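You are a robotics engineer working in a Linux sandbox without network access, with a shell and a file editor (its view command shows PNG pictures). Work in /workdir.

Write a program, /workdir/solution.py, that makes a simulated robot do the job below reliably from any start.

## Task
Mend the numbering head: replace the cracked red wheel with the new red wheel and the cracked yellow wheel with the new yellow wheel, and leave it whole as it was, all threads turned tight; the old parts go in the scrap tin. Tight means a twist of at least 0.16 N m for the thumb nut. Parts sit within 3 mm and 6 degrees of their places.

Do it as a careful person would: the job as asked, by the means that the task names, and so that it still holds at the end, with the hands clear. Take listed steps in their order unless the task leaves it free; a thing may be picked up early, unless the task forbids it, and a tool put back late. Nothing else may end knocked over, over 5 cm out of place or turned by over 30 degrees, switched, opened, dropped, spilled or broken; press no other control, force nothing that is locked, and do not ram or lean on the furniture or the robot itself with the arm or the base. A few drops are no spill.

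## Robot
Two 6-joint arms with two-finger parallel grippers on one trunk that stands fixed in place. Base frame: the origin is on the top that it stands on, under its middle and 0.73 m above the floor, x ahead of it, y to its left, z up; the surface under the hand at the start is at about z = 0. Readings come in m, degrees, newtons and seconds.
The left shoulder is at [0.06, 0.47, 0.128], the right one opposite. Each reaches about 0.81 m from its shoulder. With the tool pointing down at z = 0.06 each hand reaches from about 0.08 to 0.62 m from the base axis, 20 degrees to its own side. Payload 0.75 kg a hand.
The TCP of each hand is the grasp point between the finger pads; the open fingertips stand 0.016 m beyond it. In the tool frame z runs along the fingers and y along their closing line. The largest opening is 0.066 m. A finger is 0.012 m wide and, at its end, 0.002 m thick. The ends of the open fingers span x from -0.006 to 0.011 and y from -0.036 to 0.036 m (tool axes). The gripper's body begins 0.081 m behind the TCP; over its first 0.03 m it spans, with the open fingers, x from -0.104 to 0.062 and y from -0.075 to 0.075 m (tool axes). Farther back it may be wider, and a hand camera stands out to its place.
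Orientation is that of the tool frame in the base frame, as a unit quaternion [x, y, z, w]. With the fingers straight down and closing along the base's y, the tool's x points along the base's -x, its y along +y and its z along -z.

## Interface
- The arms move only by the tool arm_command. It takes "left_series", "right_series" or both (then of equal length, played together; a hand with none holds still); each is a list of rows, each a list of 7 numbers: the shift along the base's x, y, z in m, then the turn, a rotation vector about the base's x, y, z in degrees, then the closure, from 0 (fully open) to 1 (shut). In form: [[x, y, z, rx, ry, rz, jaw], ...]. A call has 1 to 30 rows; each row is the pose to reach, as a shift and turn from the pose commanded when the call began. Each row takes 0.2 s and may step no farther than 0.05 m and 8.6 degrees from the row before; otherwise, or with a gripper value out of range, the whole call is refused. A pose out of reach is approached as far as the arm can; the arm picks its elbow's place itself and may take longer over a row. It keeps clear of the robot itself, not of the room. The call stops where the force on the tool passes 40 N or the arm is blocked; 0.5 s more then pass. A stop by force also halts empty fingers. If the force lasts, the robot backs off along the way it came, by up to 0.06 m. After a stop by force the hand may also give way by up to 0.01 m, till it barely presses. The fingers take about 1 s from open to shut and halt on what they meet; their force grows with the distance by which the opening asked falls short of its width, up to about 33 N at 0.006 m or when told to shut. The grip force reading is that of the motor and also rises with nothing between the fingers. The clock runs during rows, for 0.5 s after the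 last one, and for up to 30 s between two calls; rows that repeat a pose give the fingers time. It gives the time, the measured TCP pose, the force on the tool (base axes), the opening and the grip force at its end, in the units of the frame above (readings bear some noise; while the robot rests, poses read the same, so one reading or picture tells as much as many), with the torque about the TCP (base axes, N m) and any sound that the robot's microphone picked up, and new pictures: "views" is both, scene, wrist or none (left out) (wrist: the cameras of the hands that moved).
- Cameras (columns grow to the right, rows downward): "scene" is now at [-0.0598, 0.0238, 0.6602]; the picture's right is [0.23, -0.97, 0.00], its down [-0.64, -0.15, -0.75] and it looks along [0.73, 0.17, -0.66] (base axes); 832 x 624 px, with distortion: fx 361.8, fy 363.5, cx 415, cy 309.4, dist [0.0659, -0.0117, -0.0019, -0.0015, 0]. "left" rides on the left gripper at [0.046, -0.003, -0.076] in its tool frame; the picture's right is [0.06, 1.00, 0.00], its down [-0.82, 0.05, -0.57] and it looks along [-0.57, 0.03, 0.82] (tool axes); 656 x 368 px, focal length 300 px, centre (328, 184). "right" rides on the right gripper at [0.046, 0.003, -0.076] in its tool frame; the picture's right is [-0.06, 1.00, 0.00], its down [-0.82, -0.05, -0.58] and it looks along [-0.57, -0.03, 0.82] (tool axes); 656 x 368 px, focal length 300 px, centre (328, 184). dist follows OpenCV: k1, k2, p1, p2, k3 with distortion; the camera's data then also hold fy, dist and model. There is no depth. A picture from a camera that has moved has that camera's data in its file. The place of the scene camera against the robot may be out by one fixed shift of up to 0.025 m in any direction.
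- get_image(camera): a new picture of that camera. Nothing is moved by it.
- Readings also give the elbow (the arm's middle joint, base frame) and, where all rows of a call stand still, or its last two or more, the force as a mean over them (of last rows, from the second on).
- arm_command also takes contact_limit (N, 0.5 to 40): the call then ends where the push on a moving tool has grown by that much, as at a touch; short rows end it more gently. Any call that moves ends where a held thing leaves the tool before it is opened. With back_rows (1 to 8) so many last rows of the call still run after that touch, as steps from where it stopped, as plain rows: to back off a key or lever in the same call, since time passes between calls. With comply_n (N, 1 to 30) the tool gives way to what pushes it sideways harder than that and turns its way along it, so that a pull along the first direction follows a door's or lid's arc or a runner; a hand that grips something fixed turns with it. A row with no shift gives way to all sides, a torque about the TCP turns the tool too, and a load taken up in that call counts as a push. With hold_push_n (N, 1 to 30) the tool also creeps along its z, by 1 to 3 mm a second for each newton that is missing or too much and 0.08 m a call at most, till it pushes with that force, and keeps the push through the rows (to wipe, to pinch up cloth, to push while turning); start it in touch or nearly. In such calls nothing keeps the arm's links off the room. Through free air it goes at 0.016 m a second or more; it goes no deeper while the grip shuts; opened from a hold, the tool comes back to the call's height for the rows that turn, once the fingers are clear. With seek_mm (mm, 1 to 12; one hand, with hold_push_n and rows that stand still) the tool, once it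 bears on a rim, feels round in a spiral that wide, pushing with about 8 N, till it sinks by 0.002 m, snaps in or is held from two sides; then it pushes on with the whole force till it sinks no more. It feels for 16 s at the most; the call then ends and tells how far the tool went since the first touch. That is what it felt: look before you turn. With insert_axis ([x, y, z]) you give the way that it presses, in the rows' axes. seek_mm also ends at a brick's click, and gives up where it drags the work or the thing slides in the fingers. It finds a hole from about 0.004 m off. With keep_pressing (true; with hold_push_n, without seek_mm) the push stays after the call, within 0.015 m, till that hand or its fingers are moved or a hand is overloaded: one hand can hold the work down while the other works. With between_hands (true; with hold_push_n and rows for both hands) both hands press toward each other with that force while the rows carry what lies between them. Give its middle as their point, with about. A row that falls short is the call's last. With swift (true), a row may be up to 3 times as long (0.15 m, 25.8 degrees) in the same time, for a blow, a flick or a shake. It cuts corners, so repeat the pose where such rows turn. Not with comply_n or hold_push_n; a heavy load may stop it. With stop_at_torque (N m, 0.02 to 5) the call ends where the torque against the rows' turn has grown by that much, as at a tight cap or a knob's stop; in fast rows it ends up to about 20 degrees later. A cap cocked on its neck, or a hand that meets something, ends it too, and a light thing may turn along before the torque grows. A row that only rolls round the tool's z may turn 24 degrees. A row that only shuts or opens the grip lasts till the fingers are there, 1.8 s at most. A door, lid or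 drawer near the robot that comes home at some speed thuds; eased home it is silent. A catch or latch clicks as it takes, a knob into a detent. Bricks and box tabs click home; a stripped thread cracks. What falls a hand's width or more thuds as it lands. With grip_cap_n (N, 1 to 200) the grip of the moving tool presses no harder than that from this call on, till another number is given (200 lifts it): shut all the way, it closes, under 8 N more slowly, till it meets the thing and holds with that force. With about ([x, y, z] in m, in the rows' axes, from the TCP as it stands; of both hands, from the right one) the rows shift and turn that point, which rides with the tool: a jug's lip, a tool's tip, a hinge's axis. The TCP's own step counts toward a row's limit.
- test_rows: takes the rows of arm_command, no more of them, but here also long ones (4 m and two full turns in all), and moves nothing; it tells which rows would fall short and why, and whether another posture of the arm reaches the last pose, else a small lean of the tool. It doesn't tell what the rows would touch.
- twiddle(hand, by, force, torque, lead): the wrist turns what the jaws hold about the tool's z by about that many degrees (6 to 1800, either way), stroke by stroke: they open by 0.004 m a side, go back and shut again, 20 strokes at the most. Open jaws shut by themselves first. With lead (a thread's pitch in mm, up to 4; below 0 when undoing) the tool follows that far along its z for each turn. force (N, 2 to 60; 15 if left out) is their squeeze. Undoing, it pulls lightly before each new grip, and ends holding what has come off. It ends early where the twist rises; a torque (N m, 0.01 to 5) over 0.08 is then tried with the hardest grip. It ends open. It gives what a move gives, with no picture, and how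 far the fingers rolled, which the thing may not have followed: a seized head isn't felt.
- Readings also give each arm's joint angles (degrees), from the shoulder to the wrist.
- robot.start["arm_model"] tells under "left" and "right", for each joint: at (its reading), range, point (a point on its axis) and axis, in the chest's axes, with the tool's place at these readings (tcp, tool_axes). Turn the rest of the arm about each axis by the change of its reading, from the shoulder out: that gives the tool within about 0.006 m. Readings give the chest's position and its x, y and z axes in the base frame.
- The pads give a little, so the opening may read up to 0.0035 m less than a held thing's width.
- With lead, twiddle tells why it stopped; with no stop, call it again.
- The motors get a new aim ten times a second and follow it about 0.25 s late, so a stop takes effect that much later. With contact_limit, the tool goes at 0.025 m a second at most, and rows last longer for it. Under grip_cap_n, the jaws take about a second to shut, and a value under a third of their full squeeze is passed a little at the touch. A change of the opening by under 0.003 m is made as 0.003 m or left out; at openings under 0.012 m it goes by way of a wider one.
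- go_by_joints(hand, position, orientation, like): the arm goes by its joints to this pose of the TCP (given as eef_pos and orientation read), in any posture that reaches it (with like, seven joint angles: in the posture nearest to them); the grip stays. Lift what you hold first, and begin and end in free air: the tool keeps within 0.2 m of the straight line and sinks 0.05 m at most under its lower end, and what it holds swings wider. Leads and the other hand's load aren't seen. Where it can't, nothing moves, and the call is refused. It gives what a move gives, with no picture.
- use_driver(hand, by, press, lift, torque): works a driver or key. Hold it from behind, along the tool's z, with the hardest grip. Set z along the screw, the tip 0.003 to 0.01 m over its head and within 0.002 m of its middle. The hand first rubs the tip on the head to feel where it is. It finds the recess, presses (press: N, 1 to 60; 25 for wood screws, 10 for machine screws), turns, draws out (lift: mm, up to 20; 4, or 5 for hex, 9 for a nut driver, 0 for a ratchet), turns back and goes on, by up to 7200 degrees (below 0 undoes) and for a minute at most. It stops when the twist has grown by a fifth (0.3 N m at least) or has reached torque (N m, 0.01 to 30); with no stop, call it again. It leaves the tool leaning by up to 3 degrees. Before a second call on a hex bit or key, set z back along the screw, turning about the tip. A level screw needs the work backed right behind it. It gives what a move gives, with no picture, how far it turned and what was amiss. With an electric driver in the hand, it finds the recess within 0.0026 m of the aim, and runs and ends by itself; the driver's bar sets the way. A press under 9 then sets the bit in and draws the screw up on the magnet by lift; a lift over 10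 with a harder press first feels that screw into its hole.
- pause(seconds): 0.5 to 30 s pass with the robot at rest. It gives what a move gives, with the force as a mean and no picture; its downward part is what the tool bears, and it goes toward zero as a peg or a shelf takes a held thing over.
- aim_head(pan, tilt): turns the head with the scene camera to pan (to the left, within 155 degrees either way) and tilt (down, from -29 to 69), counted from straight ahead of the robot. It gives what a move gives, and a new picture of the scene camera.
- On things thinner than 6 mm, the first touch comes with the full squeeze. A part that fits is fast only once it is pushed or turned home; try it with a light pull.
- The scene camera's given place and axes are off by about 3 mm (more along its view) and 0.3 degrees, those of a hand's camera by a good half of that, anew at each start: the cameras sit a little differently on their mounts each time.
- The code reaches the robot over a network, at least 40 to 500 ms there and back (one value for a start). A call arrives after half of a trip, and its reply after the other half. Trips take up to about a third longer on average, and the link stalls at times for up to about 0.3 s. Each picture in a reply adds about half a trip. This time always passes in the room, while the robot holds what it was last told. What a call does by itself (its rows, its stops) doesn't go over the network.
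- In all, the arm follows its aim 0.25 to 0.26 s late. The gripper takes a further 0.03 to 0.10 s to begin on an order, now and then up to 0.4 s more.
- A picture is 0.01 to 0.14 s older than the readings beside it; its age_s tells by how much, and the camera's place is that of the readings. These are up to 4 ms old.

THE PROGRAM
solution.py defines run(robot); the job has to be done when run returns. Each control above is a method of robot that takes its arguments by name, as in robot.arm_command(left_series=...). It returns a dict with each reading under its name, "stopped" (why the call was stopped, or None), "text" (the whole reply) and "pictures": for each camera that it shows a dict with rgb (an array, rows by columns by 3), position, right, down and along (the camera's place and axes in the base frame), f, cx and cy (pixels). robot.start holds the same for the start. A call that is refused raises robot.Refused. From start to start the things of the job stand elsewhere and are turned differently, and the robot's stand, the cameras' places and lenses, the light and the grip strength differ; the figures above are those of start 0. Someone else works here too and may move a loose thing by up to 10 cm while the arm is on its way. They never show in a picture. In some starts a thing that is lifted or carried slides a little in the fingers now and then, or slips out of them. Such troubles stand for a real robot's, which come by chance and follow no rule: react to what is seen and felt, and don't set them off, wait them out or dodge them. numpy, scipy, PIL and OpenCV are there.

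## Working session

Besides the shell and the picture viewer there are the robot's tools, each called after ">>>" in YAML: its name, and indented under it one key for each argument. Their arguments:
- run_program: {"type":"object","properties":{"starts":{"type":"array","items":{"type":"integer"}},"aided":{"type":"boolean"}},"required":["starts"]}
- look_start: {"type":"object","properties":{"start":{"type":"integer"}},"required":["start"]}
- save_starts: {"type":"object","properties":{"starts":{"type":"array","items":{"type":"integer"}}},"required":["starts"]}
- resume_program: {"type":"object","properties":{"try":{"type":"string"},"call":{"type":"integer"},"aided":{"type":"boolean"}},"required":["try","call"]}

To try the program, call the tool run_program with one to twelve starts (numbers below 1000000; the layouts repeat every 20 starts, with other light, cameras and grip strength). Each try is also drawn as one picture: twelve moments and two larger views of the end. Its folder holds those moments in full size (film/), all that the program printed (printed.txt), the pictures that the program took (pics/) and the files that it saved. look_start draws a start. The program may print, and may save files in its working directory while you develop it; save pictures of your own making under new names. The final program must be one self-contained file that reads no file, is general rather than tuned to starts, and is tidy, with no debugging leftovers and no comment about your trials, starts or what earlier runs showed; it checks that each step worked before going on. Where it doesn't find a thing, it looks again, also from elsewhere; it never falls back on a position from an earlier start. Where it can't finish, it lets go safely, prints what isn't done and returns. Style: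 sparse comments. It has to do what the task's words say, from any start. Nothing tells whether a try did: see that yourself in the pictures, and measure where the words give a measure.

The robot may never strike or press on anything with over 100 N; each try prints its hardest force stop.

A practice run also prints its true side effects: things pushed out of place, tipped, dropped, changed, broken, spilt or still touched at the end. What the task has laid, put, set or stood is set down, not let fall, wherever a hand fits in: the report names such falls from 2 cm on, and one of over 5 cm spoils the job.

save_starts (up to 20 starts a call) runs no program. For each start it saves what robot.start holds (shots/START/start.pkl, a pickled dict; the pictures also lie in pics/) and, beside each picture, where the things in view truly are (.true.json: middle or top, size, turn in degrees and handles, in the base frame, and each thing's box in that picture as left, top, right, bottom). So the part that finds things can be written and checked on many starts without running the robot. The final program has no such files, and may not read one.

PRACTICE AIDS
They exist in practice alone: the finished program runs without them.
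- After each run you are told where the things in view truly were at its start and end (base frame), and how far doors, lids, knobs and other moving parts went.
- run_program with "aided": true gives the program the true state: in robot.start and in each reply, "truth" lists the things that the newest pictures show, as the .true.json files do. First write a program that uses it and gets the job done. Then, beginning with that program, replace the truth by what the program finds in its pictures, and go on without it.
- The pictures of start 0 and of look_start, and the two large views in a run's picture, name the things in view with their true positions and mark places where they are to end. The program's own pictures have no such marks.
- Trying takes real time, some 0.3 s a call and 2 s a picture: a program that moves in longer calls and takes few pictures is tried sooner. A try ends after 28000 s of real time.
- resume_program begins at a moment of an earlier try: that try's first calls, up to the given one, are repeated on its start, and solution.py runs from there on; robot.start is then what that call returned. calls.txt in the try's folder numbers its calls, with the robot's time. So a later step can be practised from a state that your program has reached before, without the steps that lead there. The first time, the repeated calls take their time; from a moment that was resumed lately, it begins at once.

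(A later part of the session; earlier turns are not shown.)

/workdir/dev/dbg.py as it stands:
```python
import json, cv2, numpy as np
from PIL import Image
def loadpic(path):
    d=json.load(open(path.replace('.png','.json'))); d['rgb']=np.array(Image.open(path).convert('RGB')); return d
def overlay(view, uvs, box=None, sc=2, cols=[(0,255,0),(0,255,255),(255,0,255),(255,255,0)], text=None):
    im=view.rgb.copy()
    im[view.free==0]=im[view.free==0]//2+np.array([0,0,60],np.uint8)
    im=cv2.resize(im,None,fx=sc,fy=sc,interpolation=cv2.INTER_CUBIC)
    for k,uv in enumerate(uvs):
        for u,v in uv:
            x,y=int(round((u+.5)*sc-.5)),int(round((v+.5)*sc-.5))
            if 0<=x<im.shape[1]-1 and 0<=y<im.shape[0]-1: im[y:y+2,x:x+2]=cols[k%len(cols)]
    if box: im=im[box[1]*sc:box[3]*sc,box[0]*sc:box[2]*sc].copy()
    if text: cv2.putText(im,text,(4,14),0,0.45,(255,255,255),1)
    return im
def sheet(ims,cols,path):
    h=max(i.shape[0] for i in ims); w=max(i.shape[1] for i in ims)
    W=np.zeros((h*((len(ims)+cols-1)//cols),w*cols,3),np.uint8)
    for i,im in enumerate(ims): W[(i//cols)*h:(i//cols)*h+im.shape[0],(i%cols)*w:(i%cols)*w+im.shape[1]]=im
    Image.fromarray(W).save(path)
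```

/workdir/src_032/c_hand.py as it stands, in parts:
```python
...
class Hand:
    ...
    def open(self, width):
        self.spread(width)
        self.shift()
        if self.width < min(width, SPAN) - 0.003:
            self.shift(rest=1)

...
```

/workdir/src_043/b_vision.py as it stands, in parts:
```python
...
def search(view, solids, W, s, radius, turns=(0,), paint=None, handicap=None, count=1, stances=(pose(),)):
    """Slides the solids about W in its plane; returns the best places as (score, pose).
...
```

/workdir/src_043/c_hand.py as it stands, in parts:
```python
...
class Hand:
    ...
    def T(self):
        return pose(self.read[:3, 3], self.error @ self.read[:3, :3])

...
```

```bash
cd /workdir && cat src/b_vision.py; cat dev/lg.py dev/ov.sh dev/hd.py dev/vs.py
```

```text
class View:
    """A picture with its camera. Its tone holds log brightness, redness and yellowness."""

    def __init__(self, pic):
        self.rgb, self.f, self.c = pic['rgb'], pic['f'], np.array([pic['cx'], pic['cy']])
        if pic.get('dist') is not None:
            lens, plain = (np.array([[self.f, 0, self.c[0]], [0, fy, self.c[1]], [0, 0, 1]])
                           for fy in (pic['fy'], self.f))
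            self.rgb = cv2.undistort(self.rgb, lens, np.array(pic['dist']), None, plain)
        axes = np.c_[pic['right'], pic['down'], pic['along']]
        self.T = pose(pic['position'], Rotation.from_matrix(axes).as_matrix())
        r, g, b = cv2.split(np.log(cv2.GaussianBlur(self.rgb.astype(np.float32), (0, 0), 0.7) + 20))
        self.tone = cv2.merge([(r + g + b) / 3, 1.5 * (r - g), (r + g) / 2 - b])
        self.free = np.ones(self.rgb.shape[:2], np.uint8)

    def project(self, Xc):
        return self.f * Xc[..., :2] / np.maximum(Xc[..., 2:], 1e-3) + self.c

    def pixels(self, X):
        return self.project(apply(inv(self.T), X))

    def is_free(self, uv):
        h, w = self.free.shape
        u, v = np.moveaxis(np.round(uv).astype(int), -1, 0)
        inside = (u > 2) & (u < w - 3) & (v > 2) & (v < h - 3)
        return inside & (self.free[v.clip(0, h - 1), u.clip(0, w - 1)] > 0)

    def cover(self, polygon):
        mask = cv2.fillPoly(np.zeros_like(self.free), [np.round(polygon).astype(np.int32)], 1)
        self.free = self.free & (1 - cv2.dilate(mask, np.ones((9, 9), np.uint8)))

    def median_tone(self, X):
        uv = self.pixels(X)
        uv = uv[self.is_free(uv)]
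        return np.median(sample(self.tone, uv), 0) if len(uv) else np.zeros(3)

    @cached_property
    def grain(self):
        """Each pixel's edge direction, as a vector at twice its angle, about 1 long on a clear edge."""
        gx, gy = (cv2.Sobel(self.tone, cv2.CV_32F, *order) / 8 for order in ((1, 0), (0, 1)))
        xx, yy, xy = (gx * gx).sum(2), (gy * gy).sum(2), (gx * gy).sum(2)
        return cv2.GaussianBlur(np.dstack([xx - yy, 2 * xy]) / (xx + yy + 0.03 ** 2)[..., None], (0, 0), 1.0)


def sample(img, uv):
    flat = uv.astype(np.float32).reshape(uv.shape[0], -1, 2)
    out = cv2.remap(img, flat[..., 0], flat[..., 1], cv2.INTER_LINEAR, borderMode=cv2.BORDER_REPLICATE)
    return out.reshape(uv.shape[:-1] + img.shape[2:])


def outline(view, solids, W, s, gap=3.0):
    """Points on the visible edges of the solids at pose W and scale s, with their pixels and normals."""
    T = inv(view.T) @ W
    eye = inv(T)[:3, 3] / s
    a, b = (np.vstack(ends) for ends in zip(*(solid.edges(eye) for solid in solids)))
    length = np.linalg.norm(view.project(apply(T, a * s)) - view.project(apply(T, b * s)), axis=1).clip(0, 600)
    run = np.cumsum(length)
    marks = np.arange(gap / 2, run[-1], gap)
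    e = np.searchsorted(run, marks)
    D = (b - a)[e]
    X = b[e] - D * ((run[e] - marks) / length[e])[:, None]
    seen = ~np.any([solid.hides(X, eye) for solid in solids], 0)
    X, D = X[seen] * s, D[seen]
    uv = view.project(apply(T, X))
    t = view.project(apply(T, X + 1e-3 * D)) - uv
    t /= np.linalg.norm(t, axis=1, keepdims=True) + 1e-12
    return X, uv, np.c_[-t[:, 1], t[:, 0]]


def edge_peaks(view, uv, n, reach):
    d = np.arange(-reach - 1, reach + 1.1, 0.5)
    line = uv[:, None] + d[:, None] * n[:, None]
    side = 1.5 * np.c_[n[:, 1], -n[:, 0]][:, None]
    p = sum(sample(view.tone, line + k * side) for k in (-1, 0, 1)) / 3
    g = np.linalg.norm(p[:, 2:] - p[:, :-2], axis=2)
    lo, mid, hi = g[:, :-2], g[:, 1:-1], g[:, 2:]
    peak = (mid >= lo) & (mid > hi)
    at = d[2:-2] + 0.25 * (lo - hi) / np.minimum(lo - 2 * mid + hi, -1e-6) * peak
    return at, peak * mid ** 2 / (mid ** 2 + 0.05 ** 2)


def fit(view, solids, W, s, sd=(0.01, 3.0), reaches=(6, 3), pivot=(0, 0, 0)):
    """Draws the solids onto the picture's edges. sd: how far the pivot may shift and the body turn.

    Returns the pose and the share of the outline that lies on an edge."""
    T = T0 = inv(view.T) @ W @ pose(pivot)
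    prior = np.diag(1 / np.r_[np.broadcast_to(sd[0], 3), np.radians(np.broadcast_to(sd[1], 3))] ** 2)
    for reach in reaches:
        X, uv, n = outline(view, solids, W, s)
        free = view.is_free(uv)
        if free.sum() < 20:
            return W, 0.0
        X, uv, n = X[free] - pivot, uv[free], n[free]
        at, strength = edge_peaks(view, uv, n, reach)
        for sigma in np.geomspace(reach / 2, max(reach / 5, 0.7), 6):
            Xc = apply(T, X)
            off = at - ((view.project(Xc) - uv) * n).sum(1)[:, None]
            w = strength * np.exp(-0.5 * (off / sigma) ** 2)
            w /= w.sum(1, keepdims=True) + 0.15
            g = np.c_[n, -(n * Xc[:, :2]).sum(1) / Xc[:, 2]] * (view.f / Xc[:, 2:]) @ T[:3, :3]
            J = np.c_[g, np.cross(X, g)]
            D = inv(T0) @ T
            k = 0.15 / sigma ** 2
            step = np.linalg.solve(k * (J.T * w.sum(1)) @ J + prior,
                                   k * J.T @ (w * off).sum(1) - prior @ np.r_[D[:3, 3], np.radians(rotvec(D))])
            T = T @ pose(step[:3], rot(np.degrees(step[3:])))
        W = view.T @ T @ inv(pose(pivot))
    return W, float(w.sum(1).mean())


def agreement(view, solids, W, s):
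    """How well the picture's edges run along the outline of the solids."""
    _, uv, n = outline(view, solids, W, s, 1.0)
    c, d = n.T * view.is_free(uv)
    return float((sample(view.grain, uv) * np.c_[c * c - d * d, 2 * c * d]).sum() / max(c @ c + d @ d, len(uv) / 2))


def quality(result):
    return result[1]


def search(view, solids, W, s, radius, turns=(0,), paint=None, handicap=None, count=1, stances=(pose(),)):
    """Slides the solids about W in its plane; returns the best places as (score, pose).

    paint: a picture that is 1 where the colour is right, and the points that should show that colour.
    handicap: gives what is taken off the score at each place. stances: how the solids may rest on the plane."""
    step = 1.5 * abs((inv(view.T) @ W)[2, 3]) / view.f
    step = max(step, radius / 250)
    half = math.ceil(radius / step)
    K = np.array([[view.f, 0, view.c[0]], [0, view.f, view.c[1]], [0, 0, 1]]) @ inv(view.T)[:3]

    def sweep(img, point):
        H = K @ np.c_[[step, 0, 0, 0], [0, step, 0, 0], np.r_[point - [half * step, half * step, 0], 1]]
        return cv2.warpPerspective(img, H, (2 * half + 1,) * 2, flags=cv2.INTER_LINEAR | cv2.WARP_INVERSE_MAP)

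    grain = np.dstack([view.grain * view.free[..., None], view.free]).astype(np.float32)
    maps, poses = [], [W @ yawed(turn) @ stance for turn in turns for stance in stances]
    for T in poses:
        X, _, n = outline(view, solids, T, s)
        some = np.unique(np.linspace(0, len(X) - 1, 90).astype(int)) if len(X) else []
        total, seen = np.zeros((2, 2 * half + 1, 2 * half + 1), np.float32)
        for point, (c, d) in zip(apply(T, X[some]), n[some]):
            g = sweep(grain, point)
            total += g[..., 0] * np.float32(c * c - d * d) + g[..., 1] * np.float32(2 * c * d)
            seen += g[..., 2]
        score = total / np.maximum(seen, 0.5 * len(some) + 1)
        if paint is not None:
            score *= np.mean([sweep(paint[0], point) for point in apply(T, paint[1])], 0)
        maps.append(score)
    score, turn = np.max(maps, 0), np.argmax(maps, 0)
    y, x = np.mgrid[-half:half + 1, -half:half + 1] * step
    shifts = np.dstack([x, y, 0 * x])
    if handicap is not None:
        score -= handicap(W[:3, 3] + shifts)
    found = []
    for _ in range(count):
        j, i = np.unravel_index(score.argmax(), score.shape)
        found.append((float(score[j, i]), pose(shifts[j, i]) @ poses[turn[j, i]]))
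        cv2.circle(score, (int(i), int(j)), math.ceil(0.02 / step), -1, -1)
    return found
import sys,re
f=sys.argv[1]; a=int(sys.argv[2]) if len(sys.argv)>2 else 0; b=int(sys.argv[3]) if len(sys.argv)>3 else 10**9
n=0; out=[]
for l in open(f'runs/{f}/log.txt'):
    m=re.match(r'\s+#(\d+)',l)
    if m: n=int(m.group(1))
    if not a<=n<=b: continue
    l=l.rstrip()
    if 'aim-read' in l and out: out[-1]+=' A'+re.sub(r'\s+',' ',l.split('aim-read')[1]); continue
    l=re.sub(r'(?<![\d.])-?0\.0(?!\d)','0',l).replace(', ',' ').replace("'","")
    l=re.sub(r'\s+',' ',l); l=re.sub(r'\{stopped in.*','',l)
    out.append(l)
print('\n'.join(x[:230] for x in out))
#!/bin/bash
# overview of a run: troubles and end
for d in /workdir/runs/$1_start*; do echo "--- $(basename $d)"; awk -v all="$2" '/^  #/{n=$1" "$2} /^=====/{step=$0} /^== /{sub_=$0} /TROUBLE/{print n, $0, "|", substr(step,7), "|", substr(sub_,4)} /REAL|Error|REFUSED/{print n,$0} all&&/^==/{print n,$0}' $d/log.txt | cut -c1-190; done
import sys,re
p=None;n=0
for l in open(f'runs/{sys.argv[1]}/log.txt'):
    m=re.match(r'\s+#(\d+)',l)
    if m: n=m.group(1)
    m=re.match(r'\s*head \[([^\]]+)\]',l)
    if m:
        v=eval(m.group(1))
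        if p is None or abs(v[5]-p[5])>3 or abs(v[0]-p[0])+abs(v[1]-p[1])>7: print(n,v[:2],v[5],end='; ')
        p=v
print()
import sys,pickle,cv2,numpy as np
sys.path.insert(0,'/workdir/dev')
from dbg import sheet
def metas(run,n):
    f=open(f'/workdir/runs/{run}/v/{n:04d}.pkl','rb'); out=[]
    while True:
        try: out.append(pickle.load(f))
        except EOFError: return out
def draw(run,n,box=None,sc=2):
    im=cv2.imread(f'/workdir/runs/{run}/v/{n:04d}.png')[...,::-1]
    im=(255*(im/255)**0.75).astype(np.uint8)
    im=cv2.resize(im,None,fx=sc,fy=sc,interpolation=cv2.INTER_CUBIC)
    txt=f'{run} {n}'
    for k,m in enumerate(metas(run,n)):
        if 'q' in m: txt+=' q%.2f'%m['q']
        for u,v in m.get('uv',[]):
            x,y=int(round((u+.5)*sc-.5)),int(round((v+.5)*sc-.5))
            if 0<=x<im.shape[1]-1 and 0<=y<im.shape[0]-1: im[y:y+(2 if sc>1 else 1),x:x+(2 if sc>1 else 1)]=[(0,255,0),(0,255,255),(255,0,255),(255,255,0)][k%4]
    if box: im=im[int(box[1]*sc):int(box[3]*sc),int(box[0]*sc):int(box[2]*sc)].copy()
    cv2.putText(im,txt,(4,14),0,0.45,(255,255,255),1)
    return im
if __name__=='__main__':
    sc=float(sys.argv[1]); cols=int(sys.argv[2]); box=None if sys.argv[3]=='-' else list(map(int,sys.argv[3].split(',')))
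    ims=[]
    for a in sys.argv[4:]:
        if a.isdigit(): ims.append(draw(run,int(a),box,sc))
        else: run=a
    sheet(ims,cols,'/workdir/pics/m.png')
```

```bash
cd /workdir && cat > dev/nu.py <<'EOF'
import sys,re,glob
for d in sorted(sum((glob.glob(f'runs/{r}_start*') for r in sys.argv[1:]),[])):
    try: L=open(d+'/log.txt').read().split('\n')
    except FileNotFoundError: continue
    on=False; out=[]; scr=False
    for l in L:
        if l.startswith('== bring thumb'):
            on=True; scr=False; out=[]; last=None
        if not on: continue
        m=re.match(r'\s+#(\d+).*> p \[([^\]]+)\] z \[([^\]]+)\] y(\S+) F \[([^\]]+)\] T(\S+) w([\d.]+)',l)
        if m:
            last=m; F=eval(m.group(5))
            if 'seek_mm' in l:
                w=re.search(r"first touch': \[([^\]]+)\]",l)
                w=[round(x*1000,1) for x in eval(w.group(1))] if w else None
                out.append(f"SEEK{w} T{m.group(6)} w{m.group(7)}")
            elif scr and 'stop_at_torque' in l and not any(o.startswith('TURN') for o in out):
                out.append(f"TURN dz{eval(m.group(2))[2]-z0:.1f} w{m.group(7)}"+(' STOP' if 'stopped' in l else ''))
            z0=eval(m.group(2))[2]
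        m=re.match(r'\s+rel \[([^\]]+)\] level (\S+)',l)
        if m and F[2]>4.5:
            r=eval(m.group(1))
            out.append(f"{float(m.group(2))-102.5:+.1f}({r[0]},{r[1]})F{F[2]:.0f}")
        if l.startswith('== screw'): scr=True
        m=re.match(r'\s+on shaft thumb nut (\S+)',l)
        if m or l.startswith('TROUBLE'):
            out.append('seen %+.1f'%(float(m.group(1))-102.5) if m else l[:40])
            print(d[5:],' '.join(out)); on=False
EOF
python dev/nu.py 021 030 040 041 043 | cut -c1-260
```

```text
021_start40 +4.4(-1.9,0.7)F7 SEEK[0.2, -2.8, -4.5] T-0.04 w24.6 -0.4(0.7,0.5)F6 TURN dz-1.4 w24.6 seen -2.0
021_start41 +4.0(-0.4,1.5)F12 SEEK[-1.5, 1.2, -4.3] T0.06 w25.0 -0.4(-1.5,-0.1)F12 TURN dz-1.4 w25.0 seen -0.8
021_start43 TROUBLE the thumb nut slipped from the f
021_start43 +2.3(1.4,0.0)F5 +2.3(1.4,0.0)F8 SEEK[0.3, 0.5, -0.7] T-0.02 w24.2 +1.5(0.9,0.6)F6 TURN dz-1.9 w24.4 seen +1.1
021_start44 +0.6(0.3,0.5)F9 TURN dz-1.8 w25.5 seen +0.0
021_start45 +0.5(-0.3,0.1)F7 TURN dz-2.6 w25.7 seen -0.2
021_start46 -0.1(-0.4,0.7)F8 TURN dz-1.5 w24.3 seen -0.8
021_start48 +1.8(0.5,0.8)F9 TURN dz-1.8 w25.7 seen +0.9
021_start49 +4.9(-0.8,1.3)F6 +4.8(-0.6,1.4)F9 SEEK[-0.6, -0.4, -1.9] T-0.02 w25.8 +3.0(-0.5,0.3)F7 SEEK[0.5, 0.7, -1.0] T0.05 w25.8 +1.9(-0.5,1.4)F12 TURN dz-2.1 w25.8 seen +2.0
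021_start51 +2.8(-0.9,0.9)F8 SEEK[-0.7, -2.1, -3.0] T-0.05 w26.2 -0.4(1.1,0.2)F6 TURN dz-1.3 w26.2 seen -2.2
021_start56 +0.8(-0.4,-0.1)F11 TURN dz-2.0 w24.8 seen -0.3
021_start57 +2.3(0.7,0.2)F10 SEEK[1.1, 1.1, -0.7] T-0.02 w24.8 +1.4(-0.3,0.9)F14 TURN dz-2.1 w24.8 seen +2.6
021_start58 -1.8(-0.8,0.5)F7 TURN dz-2.2 w25.5 seen -3.2
030_start42 -0.1(-0.1,-0.3)F6 TURN dz-1.8 w23.7 seen -1.2
030_start47 TROUBLE the thumb nut slipped from the f
030_start50 TROUBLE the thumb nut slipped from the f
030_start50 +2.5(0.0,0.1)F9 SEEK[1.8, 2.2, -0.7] T-0.04 w24.8 +1.9(-1.8,2.0)F8 TURN dz-1.5 w24.5 seen +3.2
030_start52 +4.6(-1.7,0.6)F10 SEEK[-1.2, -1.3, -2.9] T0.03 w25.7 +1.8(0.1,-0.1)F6 TURN dz-1.2 w25.7 seen +1.4
030_start53 -0.7(-0.2,-0.7)F7 TURN dz-2.3 w24.5 seen -0.6
030_start55 TROUBLE the head is not where it was
030_start55 -0.0(1.3,-0.0)F11 TURN dz-2.2 w25.1 seen +0.2
030_start59 +4.1(-1.7,2.1)F10 SEEK[-2.0, -2.4, -4.7] T0.03 w25.0 -1.4(0.9,0.7)F5 TURN dz-1.9 w24.1 seen -3.8
030_start60 +0.5(0.6,-0.1)F9 TURN dz-2.1 w24.7 seen -0.6
030_start64 +0.9(0.1,0.8)F10 TURN dz-1.4 w25.7 seen -0.2
030_start68 +2.4(0.5,-0.3)F12 SEEK[-0.1, -0.1, -0.5] T-0.03 w26.2 +1.9(1.2,0.3)F9 TURN dz-1.8 w25.8 seen +1.9
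030_start71 +1.6(-0.6,0.4)F8 TURN dz-1.6 w25.7 seen +0.6
030_start78 +4.3(-0.4,1.2)F7 SEEK[-1.4, -2.8, -5.1] T-0.07 w25.0 -1.2(2.3,-0.8)F8 TURN dz-1.5 w25.0 seen +0.3
040_start120 TROUBLE the thumb nut slipped from the f
040_start120 +0.1(0.3,0.3)F5 TURN dz-1.7 w24.8 seen +0.6
040_start121 +0.8(0.8,0.9)F10 TURN dz-1.6 w24.9 seen +0.1
040_start122 +0.1(0.0,-0.3)F7 TURN dz-1.6 w23.8 seen +0.8
040_start123 +3.7(-0.6,0.1)F6 +2.8(-0.0,-1.1)F9 SEEK[0.6, -1.1, -1.1] T-0.03 w25.3 -1.2(1.0,-0.2)F8 TURN dz-2.5 w25.3 seen +0.1
040_start124 -1.5(-0.5,0.2)F8 TURN dz-1.5 w25.4 seen -0.8
040_start125 +1.4(0.7,-0.5)F7 TURN dz-1.5 w25.5 seen +1.7
040_start126 -0.6(0.4,0.0)F11 TURN dz-1.7 w24.5 seen -2.5
040_start127 +4.4(0.2,1.8)F9 SEEK[-0.7, -0.4, -2.4] T-0.38 w24.2 +1.8(0.9,1.3)F7 TURN dz-1.8 w24.0 seen +2.3
040_start128 +1.9(0.7,0.1)F12 TURN dz-1.3 w25.6 seen +1.4
040_start129 +3.0(0.6,0.4)F10 SEEK[0.0, -0.1, -0.6] T0.09 w25.9 +2.6(0.9,0.5)F5 +2.3(0.7,0.1)F11 SEEK[-1.1, -1.2, -0.8] T-0.15 w25.9 +1.3(1.6,-0.7)F9 TURN dz-1.9 w25.9 seen +2.9
040_start130 +5.5(-0.5,-0.2)F11 SEEK[0.5, -0.4, -1.9] T0.07 w25.2 +3.5(0.9,0.2)F12 SEEK[0.0, -2.6, -0.4] T-0.03 w24.8 +3.3(2.3,1.0)F14 SEEK[-3.9, -0.5, -1.2] T0.03 w24.4 +2.1(3.4,3.3)F8 TURN dz-0.3 w24.2 seen +0.5
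040_start131 +1.9(0.3,-0.4)F5 TURN dz-1.9 w25.4 seen +2.6
041_start130 +2.7(0.3,0.2)F12 SEEK[0.0, 0.1, -0.4] T0.07 w24.4 +2.1(0.4,0.2)F8 TURN dz-2.5 w24.4 seen +3.5
041_start132 +1.7(-0.1,0.4)F9 TURN dz-2.2 w25.8 seen -0.3
041_start133 +4.0(0.3,0.3)F12 SEEK[-0.8, 1.7, -4.6] T0.04 w24.1 -1.0(-1.0,-0.6)F10 TURN dz-1.3 w24.1 seen -2.0
041_start134 +0.7(-0.0,0.5)F5 TURN dz-2.3 w25.8 seen +1.4
041_start136 +0.6(-0.3,-0.4)F10 TURN dz-1.8 w25.7 seen -2.3
041_start137 +1.3(0.2,0.0)F9 TURN dz-2.2 w26.0 seen +2.2
041_start138 -0.3(0.9,-0.6)F7 TURN dz-1.4 w25.8 seen +0.9
041_start139 -0.0(-0.4,0.0)F7 TURN dz-1.5 w24.4 seen -2.5
041_start141 +1.3(0.8,0.7)F9 TURN dz-1.3 w25.7 seen +0.5
041_start142 +3.8(-0.7,0.1)F10 SEEK[0.4, -1.7, -3.5] T-0.13 w24.4 -0.4(0.9,0.2)F8 TURN dz-2.1 w23.8 seen +0.5
043_start143 +5.7(-0.5,-0.2)F7 SEEK[-1.5, -1.5, -3.7] T-0.01 w24.3 +1.9(1.2,-1.1)F6 TURN dz-1.5 w24.3 seen +1.4
043_start144 +5.6(-1.0,0.2)F5 +1.0(0.6,0.6)F7 TURN dz-2.3 w26.6 seen +0.0
043_start145 +5.6(-0.3,1.5)F5 +5.6(-0.3,1.5)F7 SEEK[-1.8, -0.2, -3.6] T0.04 w26.4 +1.9(0.1,-0.4)F6 TURN dz-1.7 w26.4 seen +1.8
043_start146 +0.9(0.6,0.4)F8 TURN dz-2.1 w25.5 seen -0.4
043_start147 +4.7(0.8,0.7)F8 SEEK[0.1, -0.1, -0.5] T-0.40 w24.3 +4.2(1.3,1.2)F11 SEEK[-0.6, -2.9, -0.7] T-0.39 w24.0 +3.3(3.2,0.9)F10 SEEK[-4.0, -0.7, -0.2] T-0.04 w24.0 +0.1(0.1,0.7)F5 TURN dz-8.5 w20.1 STOP TROUBLE the head is not where it was
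043_start147 +4.2(0.9,-0.4)F6 +4.0(1.0,-0.5)F11 SEEK[0.0, 0.0, -0.4] T0.05 w23.7 +3.6(0.9,-0.3)F6 SEEK[0.1, 0.1, -0.5] T0.01 w23.7 +2.7(0.6,-0.2)F8 SEEK[-4.9, 1.8, 0.3] T0.05 w23.7 +3.9(-0.7,2.0)F8 SEEK[-6.8, -0.1, -1.9] T0.02 w23.7 +1.2(2.1,-3.8)F6 TURN dz-0.
043_start148 +3.5(-0.1,0.2)F13 SEEK[-0.7, 0.0, -2.5] T-0.03 w26.8 +0.8(0.3,-0.2)F6 TURN dz-1.6 w26.8 seen +1.8
043_start149 TROUBLE the thumb nut slipped from the f
043_start150 +5.1(0.1,0.9)F5 +5.1(0.1,0.8)F8 SEEK[0.1, 0.0, -2.7] T-0.12 w24.4 +2.2(0.5,0.8)F8 SEEK[-1.3, -1.6, -0.5] T-0.27 w24.6 +2.0(1.5,0.2)F13 TURN dz0.0 w24.6 seen +3.1
043_start151 +1.4(-0.1,-0.3)F7 TURN dz-1.7 w25.5 seen +0.5
043_start152 +4.9(0.2,0.3)F6 SEEK[-0.2, 0.5, -3.1] T-0.07 w25.7 +1.7(-0.1,-0.0)F13 TURN dz-1.8 w25.9 seen +1.7
043_start153 -0.6(0.1,-0.4)F10 TURN dz-1.0 w25.3 seen -1.0
043_start154 +4.1(-0.0,0.6)F10 SEEK[-1.1, 0.4, -4.1] T0.02 w25.9 +0.0(-0.5,-0.5)F5 TURN dz-1.7 w25.9 seen -0.7
```

```bash
cd /workdir && python dev/hd.py 043_start147; python dev/lg.py 043_start147 476 560 | grep -v "^ held\|collar\|places" | cut -c1-175 | grep -n "seek\|rel\|==\|TROU\|head\|torque" | cut -c1-200; ls runs/043_start147
```

```text
6 (353.1, 197.6) -90.6; 470 (330.9, 197.4) -112.1; 531 (323.7, 195.0) -118.8; 
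4:== put aside thumb nut
16:===== tighten the thumb nut
24:== grasp thumb nut left [0 0 21.5 0 0 90.0]
33:== bring thumb nut
37: see 500 head q0.79 [330.0 198.1 9.1 -0.2 -0.2 -112.0]
44: rel [0.9 0.5 101.2 -0.3 0 0.1] level 109.914 seat 102.5
46: rel [0.9 -0.4 98.2 -0.2 -0.1 0] level 106.655 seat 102.5
48: rel [1.0 -0.5 98.1 -0.2 -0.2 0] level 106.549 seat 102.5
49: #509 862 L (4r [0 0 0 0 0 0]) > p [330.1 198.1 129.2] z [-1.3 -0.9] y95.2 F [-0.8 -0.2 6.7] T0.05 w23.7/33 {hold_push_n: 6 seek_mm: 3} {the left tool went since the first tou
51: rel [0.9 -0.3 97.7 -0.3 -0.4 -0.5] level 106.118 seat 102.5
52: #511 880 L (4r [0 0 0 0 0 0]) > p [330.4 198.2 128.6] z [-1.4 -0.4] y95.1 F [-0.6 -1.2 6.7] T0.01 w23.7/33 {hold_push_n: 6 seek_mm: 3} {the left tool went since the first tou
54: rel [0.6 -0.2 96.9 -0.2 -0.5 -0.6] level 105.247 seat 102.5
55: #513 899 L (4r [0 0 0 0 0 0]) > p [325.3 200.2 128.8] z [0.3 -1.0] y96.2 F [1.9 -1.0 6.5] T0.05 w23.7/33 {hold_push_n: 6 seek_mm: 4.5} {the left tool went since the first tou
65: rel [1.2 3.4 101.9 -0.5 -0.5 -0.1] level 110.685 seat 102.5
67: rel [-0.1 2.7 100.6 -0.2 -0.4 -0.2] level 109.264 seat 102.5
69: rel [-0.7 2.0 98.0 -0.1 -0.4 -0.2] level 106.438 seat 102.5
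70: #525 928 L (4r [0 0 0 0 0 0]) > p [326.2 198.5 127.0] z [-0.3 -1.4] y96.2 F [1.3 -0.6 6.4] T0.02 w23.7/33 {hold_push_n: 6 seek_mm: 4.5} {the left tool went since the first to
72: rel [2.1 -3.8 95.5 -0.5 -1.4 0.4] level 103.75 seat 102.5
73:== screw
74: #527 933 L (13r [0 0 0 -3.2 -5.9 -297.6]) > p [320.3 198.7 126.5] z [-1.3 -2.3] y158.1 F [2.4 -4.9 5.4] T0.02 w23.7/33 {hold_push_n: 7 stop_at_torque: 0.12} A [ 15.73 -6.85 -
77:== grasp thumb nut left [0 0 21.5 0 0 -137.1]
80: see 532 head q0.76 [322.4 197.6 10.6 0.5 -1.0 -118.8]
81: head [323.7 195.0 10.6 0 0 -118.8] skew [ 0.87 -1.64 0.01]
86: see 535 head q0.76 [325.8 195.6 11.1 -0.5 0 -118.4]
87: head [324.6 195.7 11.1 0 0 -118.4] skew [ 0.63 -1.38 0.01]
94: #539 955 L (14r [0 0 0 0.3 -1.3 -306.5]) > p [324.1 195.4 128.9] z [-0.7 -0.7] y158.1 F [-0.1 1.4 7.9] T0.08 w24.6/33 {hold_push_n: 7 stop_at_torque: 0.12} A [ 13.85 -13.95 -
98:== grasp thumb nut left [0 0 21.5 0 0 -131.6]
101: see 545 head q0.76 [324.3 195.4 11.3 0.1 -0.3 -118.8]
102: head [324.6 194.7 11.3 0 0 -118.8] skew [ 0.56 -1.56 0.01]
106: see 547 head q0.77 [323.9 194.9 10.4 0.1 -0.1 -118.7]
107: head [324.2 194.7 10.4 0 0 -118.7] skew [ 0.57 -1.67 0.01]
118: #555 982 L (14r [0 0 0 1.7 -0.8 -311.1]) > p [324.5 194.9 123.3] z [-0.5 -0.7] y158.9 F [0.3 0.2 8.3] T0.04 w23.7/33 {hold_push_n: 7 stop_at_torque: 0.12} A [ 13.03 -14.56 0.
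121:== grasp thumb nut left [0 0 21.5 0 0 -131.5]
124: see 560 head q0.77 [324.2 194.9 10.3 0 0 -118.8]
125: head [324.2 194.8 10.3 0 0 -118.8] skew [ 0.55 -1.7 0.01]
calls.txt
film
film.png
log.txt
pics
printed.txt
solution.py
v
```

```bash
cd /workdir && python dev/lg.py 043_start149 556 760 | grep -v "^ held\|collar\|^ #" | cut -c1-170 | head -150
```

```text
 see 558 thumb nut q0.75 [352.5 255.3 6.0 -0.7 -0.3 10.1]
 taken [-0.3 0 -20.0 0.1 0 -90.0]
== bring thumb nut
TROUBLE the thumb nut slipped from the fingers
===== tighten the thumb nut
 see 568 head q0.76 [317.0 123.7 5.5 -0.1 0.4 -85.4]
 head [316.8 124.6 5.5 0 0 -85.4] skew [ 2.95 1.64 -0.02]
 see 568 thumb nut q0.16 [317.1 124.6 107.1 0 0 -97.0]
 see 568 perch thumb nut q0.38 [303.3 134.3 101.3 -0.7 0.6 -86.9]
 perch 0.566 False [-10.8 -12.6 95.8 -0.6 -0.6 -1.6]
 see 568 perch thumb nut q0.22 [322.6 121.7 95.1 0.2 0 -76.5]
 perch 0.296 False [3.3 5.5 89.6 0 0.2 8.8]
 see 568 perch thumb nut q0.25 [298.7 123.9 90.5 0 -0.1 -63.5]
 perch 0.251 False [-0.8 -18.1 84.9 0.1 0 21.9]
 see 568 end plate q0.78 [316.6 124.6 90.8 0.1 0 -86.0]
 on shaft end plate 85.443 -0.677 0.237
===== find the thumb nut
 places thumb nut [(0.3 [332.7 199.4]) (0.16 [179.3 125.0]) (0.16 [181.6 105.0]) (0.15 [184.0 60.2])]
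 see 570 thumb nut q0.67 [337.5 196.9 4.0 0 0.2 -6.1]
 see 570 thumb nut q0.68 [174.9 145.6 18.9 57.3 -0.5 -0.5]
 places thumb nut [(0.19 [172.5 106.2]) (0.16 [176.1 58.5]) (0.16 [165.3 211.3]) (0.15 [171.3 127.7])]
 see 572 thumb nut q0.39 [175.6 103.9 -4.1 -0.3 0.1 -0.5]
 see 572 thumb nut q0.36 [177.5 57.7 2.6 0.1 0.3 -7.0]
 see 572 thumb nut q0.49 [166.6 213.2 4.6 -0.1 -0.1 17.5]
 see 572 thumb nut q0.37 [172.7 126.7 3.9 -0.1 0.2 0.3]
 places thumb nut [(0.55 [387.1 -106.6]) (0.48 [336.2 202.1]) (0.32 [539.9 -138.5]) (0.31 [428.5 421.8])]
 places thumb nut [(0.38 [332.6 196.1]) (0.24 [439.4 268.1]) (0.2 [447.8 82.1]) (0.19 [440.6 178.1])]
 see 577 thumb nut q0.59 [339.3 193.1 -4.7 -0.2 0.3 -13.1]
 see 577 thumb nut q0.48 [444.3 268.9 -2.0 0.4 0 -4.6]
 see 577 thumb nut q0.35 [444.3 84.3 9.4 -0.9 0.2 -11.7]
 see 577 thumb nut q0.45 [438.6 179.0 7.9 -0.7 0.1 -6.0]
 places thumb nut [(0.17 [474.3 -137.0]) (0.14 [475.8 -47.0]) (0.13 [474.3 -94.2]) (0.11 [475.8 -115.6])]
 see 580 thumb nut q0.51 [474.7 -137.9 4.7 0.4 0 -4.6]
 places thumb nut [(0.22 [437.0 437.5]) (0.2 [439.4 410.9]) (0.16 [359.5 466.6]) (0.15 [449.1 326.1])]
 see 583 thumb nut q0.40 [437.2 438.0 3.4 -0.6 -0.5 -1.4]
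 see 583 thumb nut q0.37 [433.4 409.6 25.9 -0.1 -0.1 -5.1]
 see 583 thumb nut q0.28 [358.9 463.8 14.9 -0.1 -1.2 -0.4]
 places thumb nut [(0.32 [331.4 201.8]) (0.14 [182.2 57.2]) (0.12 [179.8 84.0]) (0.1 [185.7 16.4])]
 see 585 thumb nut q0.55 [330.3 199.5 9.0 0.3 0.1 -13.1]
 places thumb nut [(0.56 [332.6 198.7]) (0.16 [173.8 192.8]) (0.13 [178.5 144.6]) (0.13 [172.6 214.0])]
 see 587 thumb nut q0.66 [334.4 197.4 2.6 0.3 0.1 -2.6]
 places thumb nut [(0.36 [333.2 197.4]) (0.23 [437.8 276.1]) (0.2 [447.7 86.6]) (0.2 [442.7 150.6])]
 see 589 thumb nut q0.62 [340.4 194.0 -10.5 -0.2 -0.4 -4.2]
 see 589 thumb nut q0.42 [442.9 280.0 -1.7 0.2 -0.1 8.7]
 see 589 thumb nut q0.43 [444.8 86.7 8.5 -0.5 0 0.3]
 see 589 thumb nut q0.45 [440.1 151.9 7.6 -0.6 -0.3 6.5]
 places thumb nut [(0.2 [453.4 77.1]) (0.19 [451.0 119.6]) (0.18 [447.5 171.6]) (0.17 [449.9 139.7])]
 see 591 thumb nut q0.41 [443.2 80.3 17.4 0 0.2 -0.5]
 see 591 thumb nut q0.37 [456.7 117.9 -3.4 0.1 0 12.6]
 see 591 thumb nut q0.30 [447.2 170.8 6.9 0 0.1 16.5]
 see 591 thumb nut q0.38 [455.5 140.6 -4.0 -0.1 0 3.4]
 places thumb nut [(0.23 [377.2 -113.3]) (0.17 [352.3 -80.1]) (0.17 [187.7 -42.2]) (0.14 [190.1 -89.6])]
 see 593 thumb nut q0.54 [344.4 -75.8 15.9 -0.1 0.3 18.0]
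 see 593 thumb nut q0.33 [187.9 -39.9 7.7 -0.2 -0.2 -7.8]
 places thumb nut [(0.28 [333.4 198.5]) (0.23 [437.6 359.7]) (0.19 [441.3 327.0]) (0.16 [444.9 278.5])]
 see 595 thumb nut q0.60 [332.5 197.7 1.8 0 0.4 -7.5]
 see 595 thumb nut q0.44 [437.2 353.5 8.0 -0.2 0 -6.2]
 see 595 thumb nut q0.41 [438.4 325.7 9.5 -0.5 -0.1 5.6]
 see 595 thumb nut q0.36 [440.2 278.2 12.0 -0.3 0.1 11.4]
 places thumb nut [(0.28 [387.9 -117.4]) (0.24 [451.9 48.5]) (0.19 [456.7 -49.9]) (0.19 [454.3 -11.9])]
 see 597 thumb nut q0.46 [450.1 46.3 4.6 0.3 0.1 3.3]
 see 597 thumb nut q0.42 [451.1 -45.9 14.6 0 -0.2 4.4]
 see 597 thumb nut q0.47 [452.0 -10.7 7.7 -0.1 0.1 11.9]
 places thumb nut [(0.27 [381.9 -131.7]) (0.18 [200.7 -173.3]) (0.16 [200.7 -136.3]) (0.12 [223.8 -201.0])]
 see 600 thumb nut q0.48 [198.3 -178.4 -9.4 0.5 -0.3 21.3]
 see 600 thumb nut q0.64 [204.5 -120.4 19.6 57.0 -5.6 -5.8]
 places thumb nut [(0.2 [192.6 -163.2]) (0.16 [193.8 -115.6]) (0.15 [192.6 -89.4]) (0.13 [191.4 -200.2])]
 see 602 thumb nut q0.51 [194.2 -165.4 1.5 -0.6 0.2 19.6]
 see 602 thumb nut q0.50 [193.8 -115.9 6.2 -0.5 0.2 6.6]
 places thumb nut [(0.28 [395.7 -110.3]) (0.21 [471.3 -99.7]) (0.19 [470.1 -126.9]) (0.19 [470.1 -151.7])]
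 see 604 thumb nut q0.49 [469.0 -98.4 13.0 -0.4 0 9.8]
 see 604 thumb nut q0.51 [468.3 -126.0 12.8 -1.1 0 17.1]
 see 604 thumb nut q0.51 [466.7 -146.7 17.4 -0.9 0.1 -10.7]
TROUBLE the thumb nut is nowhere to be seen
===== tighten the thumb nut
 see 609 head q0.76 [316.6 123.6 4.9 -0.1 0.3 -85.6]
 head [316.4 124.3 4.9 0 0 -85.6] skew [ 2.98 1.74 -0.02]
 see 609 thumb nut q0.17 [317.0 123.7 106.9 0.2 -0.1 -78.4]
 see 609 perch thumb nut q0.42 [299.4 134.3 94.6 0.1 -0.7 -91.7]
 perch 0.64 False [-11.3 -16.2 89.6 0.7 0.1 -6.1]
 see 609 perch thumb nut q0.34 [295.8 135.1 106.2 -0.7 0.9 -99.4]
 perch 0.484 False [-12.4 -19.7 101.3 -0.9 -0.6 -13.8]
 see 609 perch thumb nut q0.19 [321.7 122.6 95.9 0.2 -0.3 -79.1]
 perch 0.249 False [2.1 5.1 91.0 0.3 0.2 6.5]
 see 609 end plate q0.78 [316.5 124.2 89.8 0.1 0.2 -86.0]
 on shaft end plate 85.024 -0.354 0.087
===== tighten the thumb nut
 places thumb nut [(0.41 [448.5 148.8]) (0.33 [442.7 224.7]) (0.29 [316.7 200.9]) (0.25 [448.5 123.1])]
 see 611 thumb nut q0.42 [442.7 145.4 5.6 -0.1 0 -173.1]
 see 611 thumb nut q0.40 [437.9 227.1 3.8 -0.6 -0.1 178.9]
 see 611 thumb nut q0.75 [341.5 196.9 12.0 -54.2 14.8 164.8]
 places thumb nut [(0.41 [435.7 312.1]) (0.36 [451.5 178.7]) (0.36 [455.1 133.9]) (0.35 [453.9 154.5])]
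 see 613 thumb nut q0.47 [430.1 314.5 5.2 -0.5 -0.1 -173.6]
 see 613 thumb nut q0.41 [433.0 181.7 18.0 -0.3 0.1 167.9]
 see 613 thumb nut q0.39 [440.5 134.6 10.9 -0.3 -0.1 -168.3]
 see 613 thumb nut q0.39 [435.7 159.8 15.2 -0.6 0.1 -173.6]
 places thumb nut [(0.51 [405.3 -110.0]) (0.47 [428.7 -178.3]) (0.45 [227.9 -187.4]) (0.39 [393.4 -143.6])]
 places thumb nut [(0.43 [475.9 -133.7]) (0.39 [450.5 -187.8]) (0.39 [454.7 -164.6]) (0.33 [392.1 -116.2])]
 see 617 thumb nut q0.47 [466.3 -133.9 -2.3 -1.0 -0.1 176.2]
 see 617 thumb nut q0.49 [465.0 -195.5 -6.7 -0.1 0.2 -20.8]
 see 617 thumb nut q0.45 [471.4 -167.7 -6.8 0.3 -0.4 3.3]
 places thumb nut [(0.45 [234.8 -193.5]) (0.42 [236.0 -141.2]) (0.39 [236.0 -168.0]) (0.28 [292.4 -229.6])]
 see 620 thumb nut q0.36 [224.0 -194.9 6.0 -0.1 0 178.7]
 see 620 thumb nut q0.32 [226.2 -141.0 -1.4 -1.0 0.5 -160.4]
 see 620 thumb nut q0.35 [224.9 -171.4 -1.2 -0.2 -0.2 171.4]
 see 620 thumb nut q0.45 [297.7 -225.6 -4.4 0 -0.2 104.0]
 places thumb nut [(0.51 [426.3 -118.9]) (0.5 [467.5 -171.9]) (0.45 [355.0 -124.3]) (0.44 [361.6 -104.8])]
 see 622 thumb nut q0.61 [449.2 -100.8 21.5 -57.0 1.3 178.8]
 see 622 thumb nut q0.44 [459.0 -173.2 4.1 0 0 -170.2]
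 see 622 thumb nut q0.49 [365.4 -121.3 -2.5 -0.4 0.3 30.9]
 see 622 thumb nut q0.43 [350.7 -108.3 -14.7 -0.1 0 -171.6]
 places thumb nut [(0.56 [214.0 14.4]) (0.48 [218.8 34.6]) (0.32 [204.1 123.1]) (0.31 [216.4 66.6])]
 see 625 thumb nut q0.70 [219.9 30.2 18.4 -57.1 -4.1 -176.0]
 see 625 thumb nut q0.69 [219.8 31.8 17.6 -57.1 -3.9 -176.1]
 see 625 thumb nut q0.27 [192.9 120.4 4.9 0 0 -164.0]
 see 625 thumb nut q0.25 [206.4 63.4 -2.1 -0.6 0.1 -170.3]
 places thumb nut [(0.32 [463.3 53.9]) (0.32 [455.0 180.3]) (0.31 [462.1 82.6]) (0.31 [465.7 25.3])]
 see 627 thumb nut q0.41 [447.3 56.3 13.4 0 0.2 -174.9]
 see 627 thumb nut q0.43 [437.3 178.7 15.7 0.2 0.3 -175.1]
 see 627 thumb nut q0.41 [442.8 86.9 18.1 -0.2 0.3 -174.1]
 see 627 thumb nut q0.39 [449.1 30.6 13.6 -0.2 0.1 -174.5]
 places thumb nut [(0.57 [219.4 -94.6]) (0.39 [225.3 -74.4]) (0.37 [220.6 -6.6]) (0.36 [222.9 -43.5])]
 see 629 thumb nut q0.70 [219.8 -93.5 18.5 -57.3 -0.7 -179.3]
 see 629 thumb nut q0.71 [219.9 -93.1 18.8 -57.3 -0.5 -179.5]
 see 629 thumb nut q0.24 [210.4 -7.3 7.5 0.1 0 -166.3]
 see 629 thumb nut q0.23 [213.0 -43.4 1.5 -0.1 0 -169.4]
 places thumb nut [(0.44 [384.9 -114.2]) (0.38 [390.8 -108.9]) (0.35 [467.4 2.3]) (0.33 [468.6 -76.2])]
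 see 631 thumb nut q0.37 [446.8 3.6 20.0 -0.1 0.4 168.1]
 see 631 thumb nut q0.46 [454.8 -74.4 12.3 -0.1 -0.2 -163.1]
 places thumb nut [(0.38 [319.5 201.7]) (0.34 [213.0 155.5]) (0.33 [209.4 202.3]) (0.32 [205.8 245.5])]
 see 633 thumb nut q0.62 [334.1 197.1 3.3 0.7 -0.2 -12.2]
 places thumb nut [(0.4 [445.6 269.8]) (0.35 [343.0 195.3]) (0.34 [454.1 123.2]) (0.34 [450.4 166.0])]
 see 635 thumb nut q0.36 [437.6 266.2 0.6 -0.5 -0.1 -168.4]
 see 635 thumb nut q0.56 [331.8 197.8 -2.7 0.1 0 148.2]
 see 635 thumb nut q0.46 [444.8 121.5 5.1 -0.2 0 -167.7]
 see 635 thumb nut q0.43 [437.4 165.5 9.7 -0.7 0 -155.5]
 places thumb nut [(0.43 [321.2 203.3]) (0.35 [435.3 352.4]) (0.34 [456.9 191.3]) (0.27 [453.7 284.4])]
 see 637 thumb nut q0.76 [342.4 193.5 17.2 -53.6 18.1 161.7]
 places thumb nut [(0.38 [455.6 131.5]) (0.38 [447.2 267.5]) (0.37 [453.2 151.8]) (0.37 [458.0 87.3])]
 see 639 thumb nut q0.44 [442.9 132.4 8.1 -0.3 -0.2 -164.6]
 see 639 thumb nut q0.38 [439.7 269.5 4.7 0 0 -179.5]
 see 639 thumb nut q0.41 [439.2 150.1 11.2 -0.3 0.2 -161.7]
 see 639 thumb nut q0.42 [441.5 88.5 13.8 -0.6 -0.1 167.9]
 places thumb nut [(0.41 [235.6 -191.7]) (0.38 [236.7 -130.6]) (0.37 [235.6 -168.6]) (0.34 [391.9 -133.0])]
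 see 642 thumb nut q0.32 [225.0 -195.0 1.2 0.1 0 177.5]
 see 642 thumb nut q0.32 [226.7 -131.0 4.4 -0.1 0 177.8]
 see 642 thumb nut q0.33 [225.9 -166.2 4.9 -0.1 0.2 -174.0]
 places thumb nut [(0.54 [425.4 -117.8]) (0.53 [360.0 -103.3]) (0.47 [433.4 -88.8]) (0.43 [353.9 -123.3])]
 see 644 thumb nut q0.62 [425.4 -120.4 24.9 -57.2 0.8 178.9]
 see 644 thumb nut q0.46 [349.3 -107.6 -12.2 -0.3 -0.2 179.7]
```

```bash
cd /workdir && python dev/vs.py 1 3 - 043_start149 570 577 585 587 611 637; cat dev/lib.py; python dev/lg.py 043_start149 645 790 | grep -v "^ held\|collar\|^ #\|places\|perch" | awk '!/see [0-9]+ thumb nut q0\.[0-5]/' | cut -c1-150 | head -90
```

```text
import sys,pickle,glob,json,os,time
sys.path.insert(0,'/workdir/dev')
from dbg import sheet
for _f in sorted(glob.glob('/workdir/src/[a-y]_*.py')): exec(compile(open(_f).read(),_f,'exec'))
np.set_printoptions(precision=2,suppress=True,linewidth=200)
def log(*a): pass
def trace(*a,**k): pass
def keep(*a,**k): pass
def tell(*a): pass
def show(T): return None if T is None else [round(float(v),1) for v in (*T[:3,3]*1000,*np.degrees(T[:2,2]),heading(T if T[2,2]>0 else T[:3,:3]@DOWN))]
def metas(run,n):
    f=open(f'/workdir/runs/{run}/v/{n:04d}.pkl','rb'); out=[]
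    while True:
        try: out.append(pickle.load(f))
        except EOFError: return out
def load(run,n,m):
    v=View(dict(m['pic'],rgb=cv2.imread(f'/workdir/runs/{run}/v/{n:04d}.png')[...,::-1].copy()))
    v.free=cv2.imdecode(m['free'],0); v.T=m['T']; v.n=n; v.run=run; return v
def records(pat):
    for d in sorted(glob.glob('/workdir/runs/'+pat)):
        run=os.path.basename(d)
        for f in sorted(glob.glob(d+'/v/*.pkl')):
            n=int(f[-8:-4])
            for m in metas(run,n): yield run,n,m
def truth(run): return pickle.load(open(f'/workdir/runs/{run}/truth.pkl','rb'))
def things(k,c='scene'): return {t['name']:t for t in json.load(open(f'/workdir/shots/{k}/pics/000_{c}.true.json'))['things'] if 'tilt' in t}
def draw(v,items=(),text='',sc=1,box=None):
    im=cv2.resize((255*(v.rgb/255)**0.75).astype(np.uint8),None,fx=sc,fy=sc,interpolation=cv2.INTER_CUBIC)
    for k,it in enumerate(items):
        uv=it if isinstance(it,np.ndarray) else outline(v,*it)[1]
        for u,w in uv[v.is_free(uv)]:
            x,y=int(round((u+.5)*sc-.5)),int(round((w+.5)*sc-.5)); d=2 if sc>1 else 1
            im[y:y+d,x:x+d]=[(0,255,0),(0,255,255),(255,0,255),(255,255,0)][k%4]
    if box is not None:
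        b=(np.array(box)*sc).astype(int).clip(0); im=im[b[1]:b[3],b[0]:b[2]].copy()
    cv2.putText(im,text,(4,14),0,0.45,(255,255,255),1); return im
def save(ims,cols): sheet(ims,cols,'/workdir/pics/m.png')
 see 648 head q0.76 [316.9 123.7 4.1 -0.2 -0.1 -85.5]
 head [316.5 123.6 4.1 0 0 -85.5] skew [ 2.93 1.76 -0.02]
 see 648 end plate q0.79 [316.6 123.7 89.1 0 -0.3 -85.8]
 on shaft end plate 85.159 -0.308 0.073
===== tighten the thumb nut
 see 650 thumb nut q0.71 [338.9 196.5 20.0 -54.0 15.5 164.1]
 see 652 thumb nut q0.62 [340.8 192.6 -5.9 -0.3 0.6 19.1]
 see 656 thumb nut q0.63 [337.3 194.7 0 0.2 0.1 8.8]
 see 662 thumb nut q0.60 [337.2 202.4 -3.2 0.4 0.3 -7.8]
 see 670 thumb nut q0.62 [335.5 196.0 1.3 0.2 0.3 -5.2]
 see 674 thumb nut q0.60 [333.6 197.2 -1.6 0.1 0.4 11.4]
 see 676 thumb nut q0.63 [337.9 194.6 -4.8 0 0 10.6]
 see 679 thumb nut q0.72 [204.4 -123.6 17.1 57.2 -0.8 -0.8]
TROUBLE the thumb nut is nowhere to be seen
===== tighten the thumb nut
 see 688 head q0.76 [316.4 123.7 4.8 -0.2 0.2 -85.5]
 head [316.0 124.1 4.8 0 0 -85.5] skew [ 2.92 1.83 -0.03]
 see 688 end plate q0.77 [316.2 124.1 89.6 0 0.2 -86.1]
 on shaft end plate 84.947 -0.526 0.111
===== tighten the thumb nut
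 see 704 thumb nut q0.74 [220.0 19.9 18.6 -57.2 -3.4 -176.7]
 see 704 thumb nut q0.72 [219.8 23.9 18.8 -57.2 -3.5 -176.5]
 see 708 thumb nut q0.73 [227.2 -97.5 18.5 -57.2 -3.2 -176.8]
 see 708 thumb nut q0.72 [227.1 -95.7 18.1 -57.2 -3.2 -176.8]
 see 710 thumb nut q0.69 [391.8 -109.5 19.3 41.5 39.3 43.3]
 see 712 thumb nut q0.67 [330.1 198.4 8.0 0.5 0.4 1.8]
 see 716 thumb nut q0.75 [341.7 194.3 18.9 -54.2 17.2 162.7]
 see 721 thumb nut q0.71 [204.7 -126.4 16.7 57.1 -0.7 -0.7]
TROUBLE the thumb nut is nowhere to be seen
===== tighten the thumb nut
 see 730 head q0.76 [316.0 124.1 4.8 0 0.2 -85.6]
 head [316.0 124.6 4.8 0 0 -85.6] skew [ 2.96 1.89 -0.03]
 see 730 end plate q0.79 [316.1 124.5 89.5 0.1 0.1 -85.9]
 on shaft end plate 84.85 -0.332 0.136
===== tighten the thumb nut
 see 732 thumb nut q0.73 [339.5 197.1 19.4 -53.7 16.3 163.1]
 see 734 thumb nut q0.64 [335.7 195.7 8.7 -0.2 0.2 16.4]
 grip [0 0 -90.0] room -0.002
 grip [0 0 -126.0] room 0
 grip [-11.5 -15.9 -126.0] room 0
 grip [-11.5 -15.9 54.0] room 0
== nudge thumb nut [335.7 195.7 8.7 -0.2 0.2 16.4] [335.7 195.7 4.8 0 0 137.8] [364.1 169.9 32.4 0 0 -132.2] (np.float64(0.002068237049446829) np.floa
== grasp thumb nut left [0 0 21.5 0 0 -126.0]
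TROUBLE something is in the way of the left hand
===== tighten the thumb nut
===== tighten the thumb nut
 see 746 thumb nut q0.64 [335.5 197.4 15.6 -0.4 -0.1 19.0]
 see 750 thumb nut q0.62 [332.7 194.9 3.2 0.6 -0.4 17.7]
 see 756 thumb nut q0.64 [324.9 198.4 -2.8 -0.3 -1.1 -13.1]
 see 758 thumb nut q0.69 [328.7 191.0 -17.9 0.5 -1.0 -9.4]
 grip [0 0 -90.0] room -0.015
 grip [0 0 -90.0] room -0.015
 grip [0 -19.6 -90.0] room -0.005
 grip [0 -19.6 90.0] room -0.005
== nudge thumb nut [328.7 191.0 -17.9 0.5 -1.0 -9.4] [328.8 190.8 4.8 0 0 130.7] [353.8 161.7 20.8 0 0 -139.3] (np.float64(-0.009283573587229789) np.f
TROUBLE there is no room to grip the thumb nut
===== tighten the thumb nut
===== tighten the thumb nut
 see 760 thumb nut q0.69 [327.8 191.0 -19.3 0.3 -0.7 -10.6]
 grip [0 0 -90.0] room -0.016
 grip [0 0 -90.0] room -0.016
 grip [0 -19.6 -90.0] room -0.006
 grip [0 -19.6 90.0] room -0.006
== nudge thumb nut [327.8 191.0 -19.3 0.3 -0.7 -10.6] [327.9 190.8 4.8 0 0 158.9] [363.7 177.0 20.8 0 0 -21.1] (np.float64(-0.004061448540009234) np.f
TROUBLE there is no room to grip the thumb nut
REAL 1903.399 CPU 87.555 23:11:20
```

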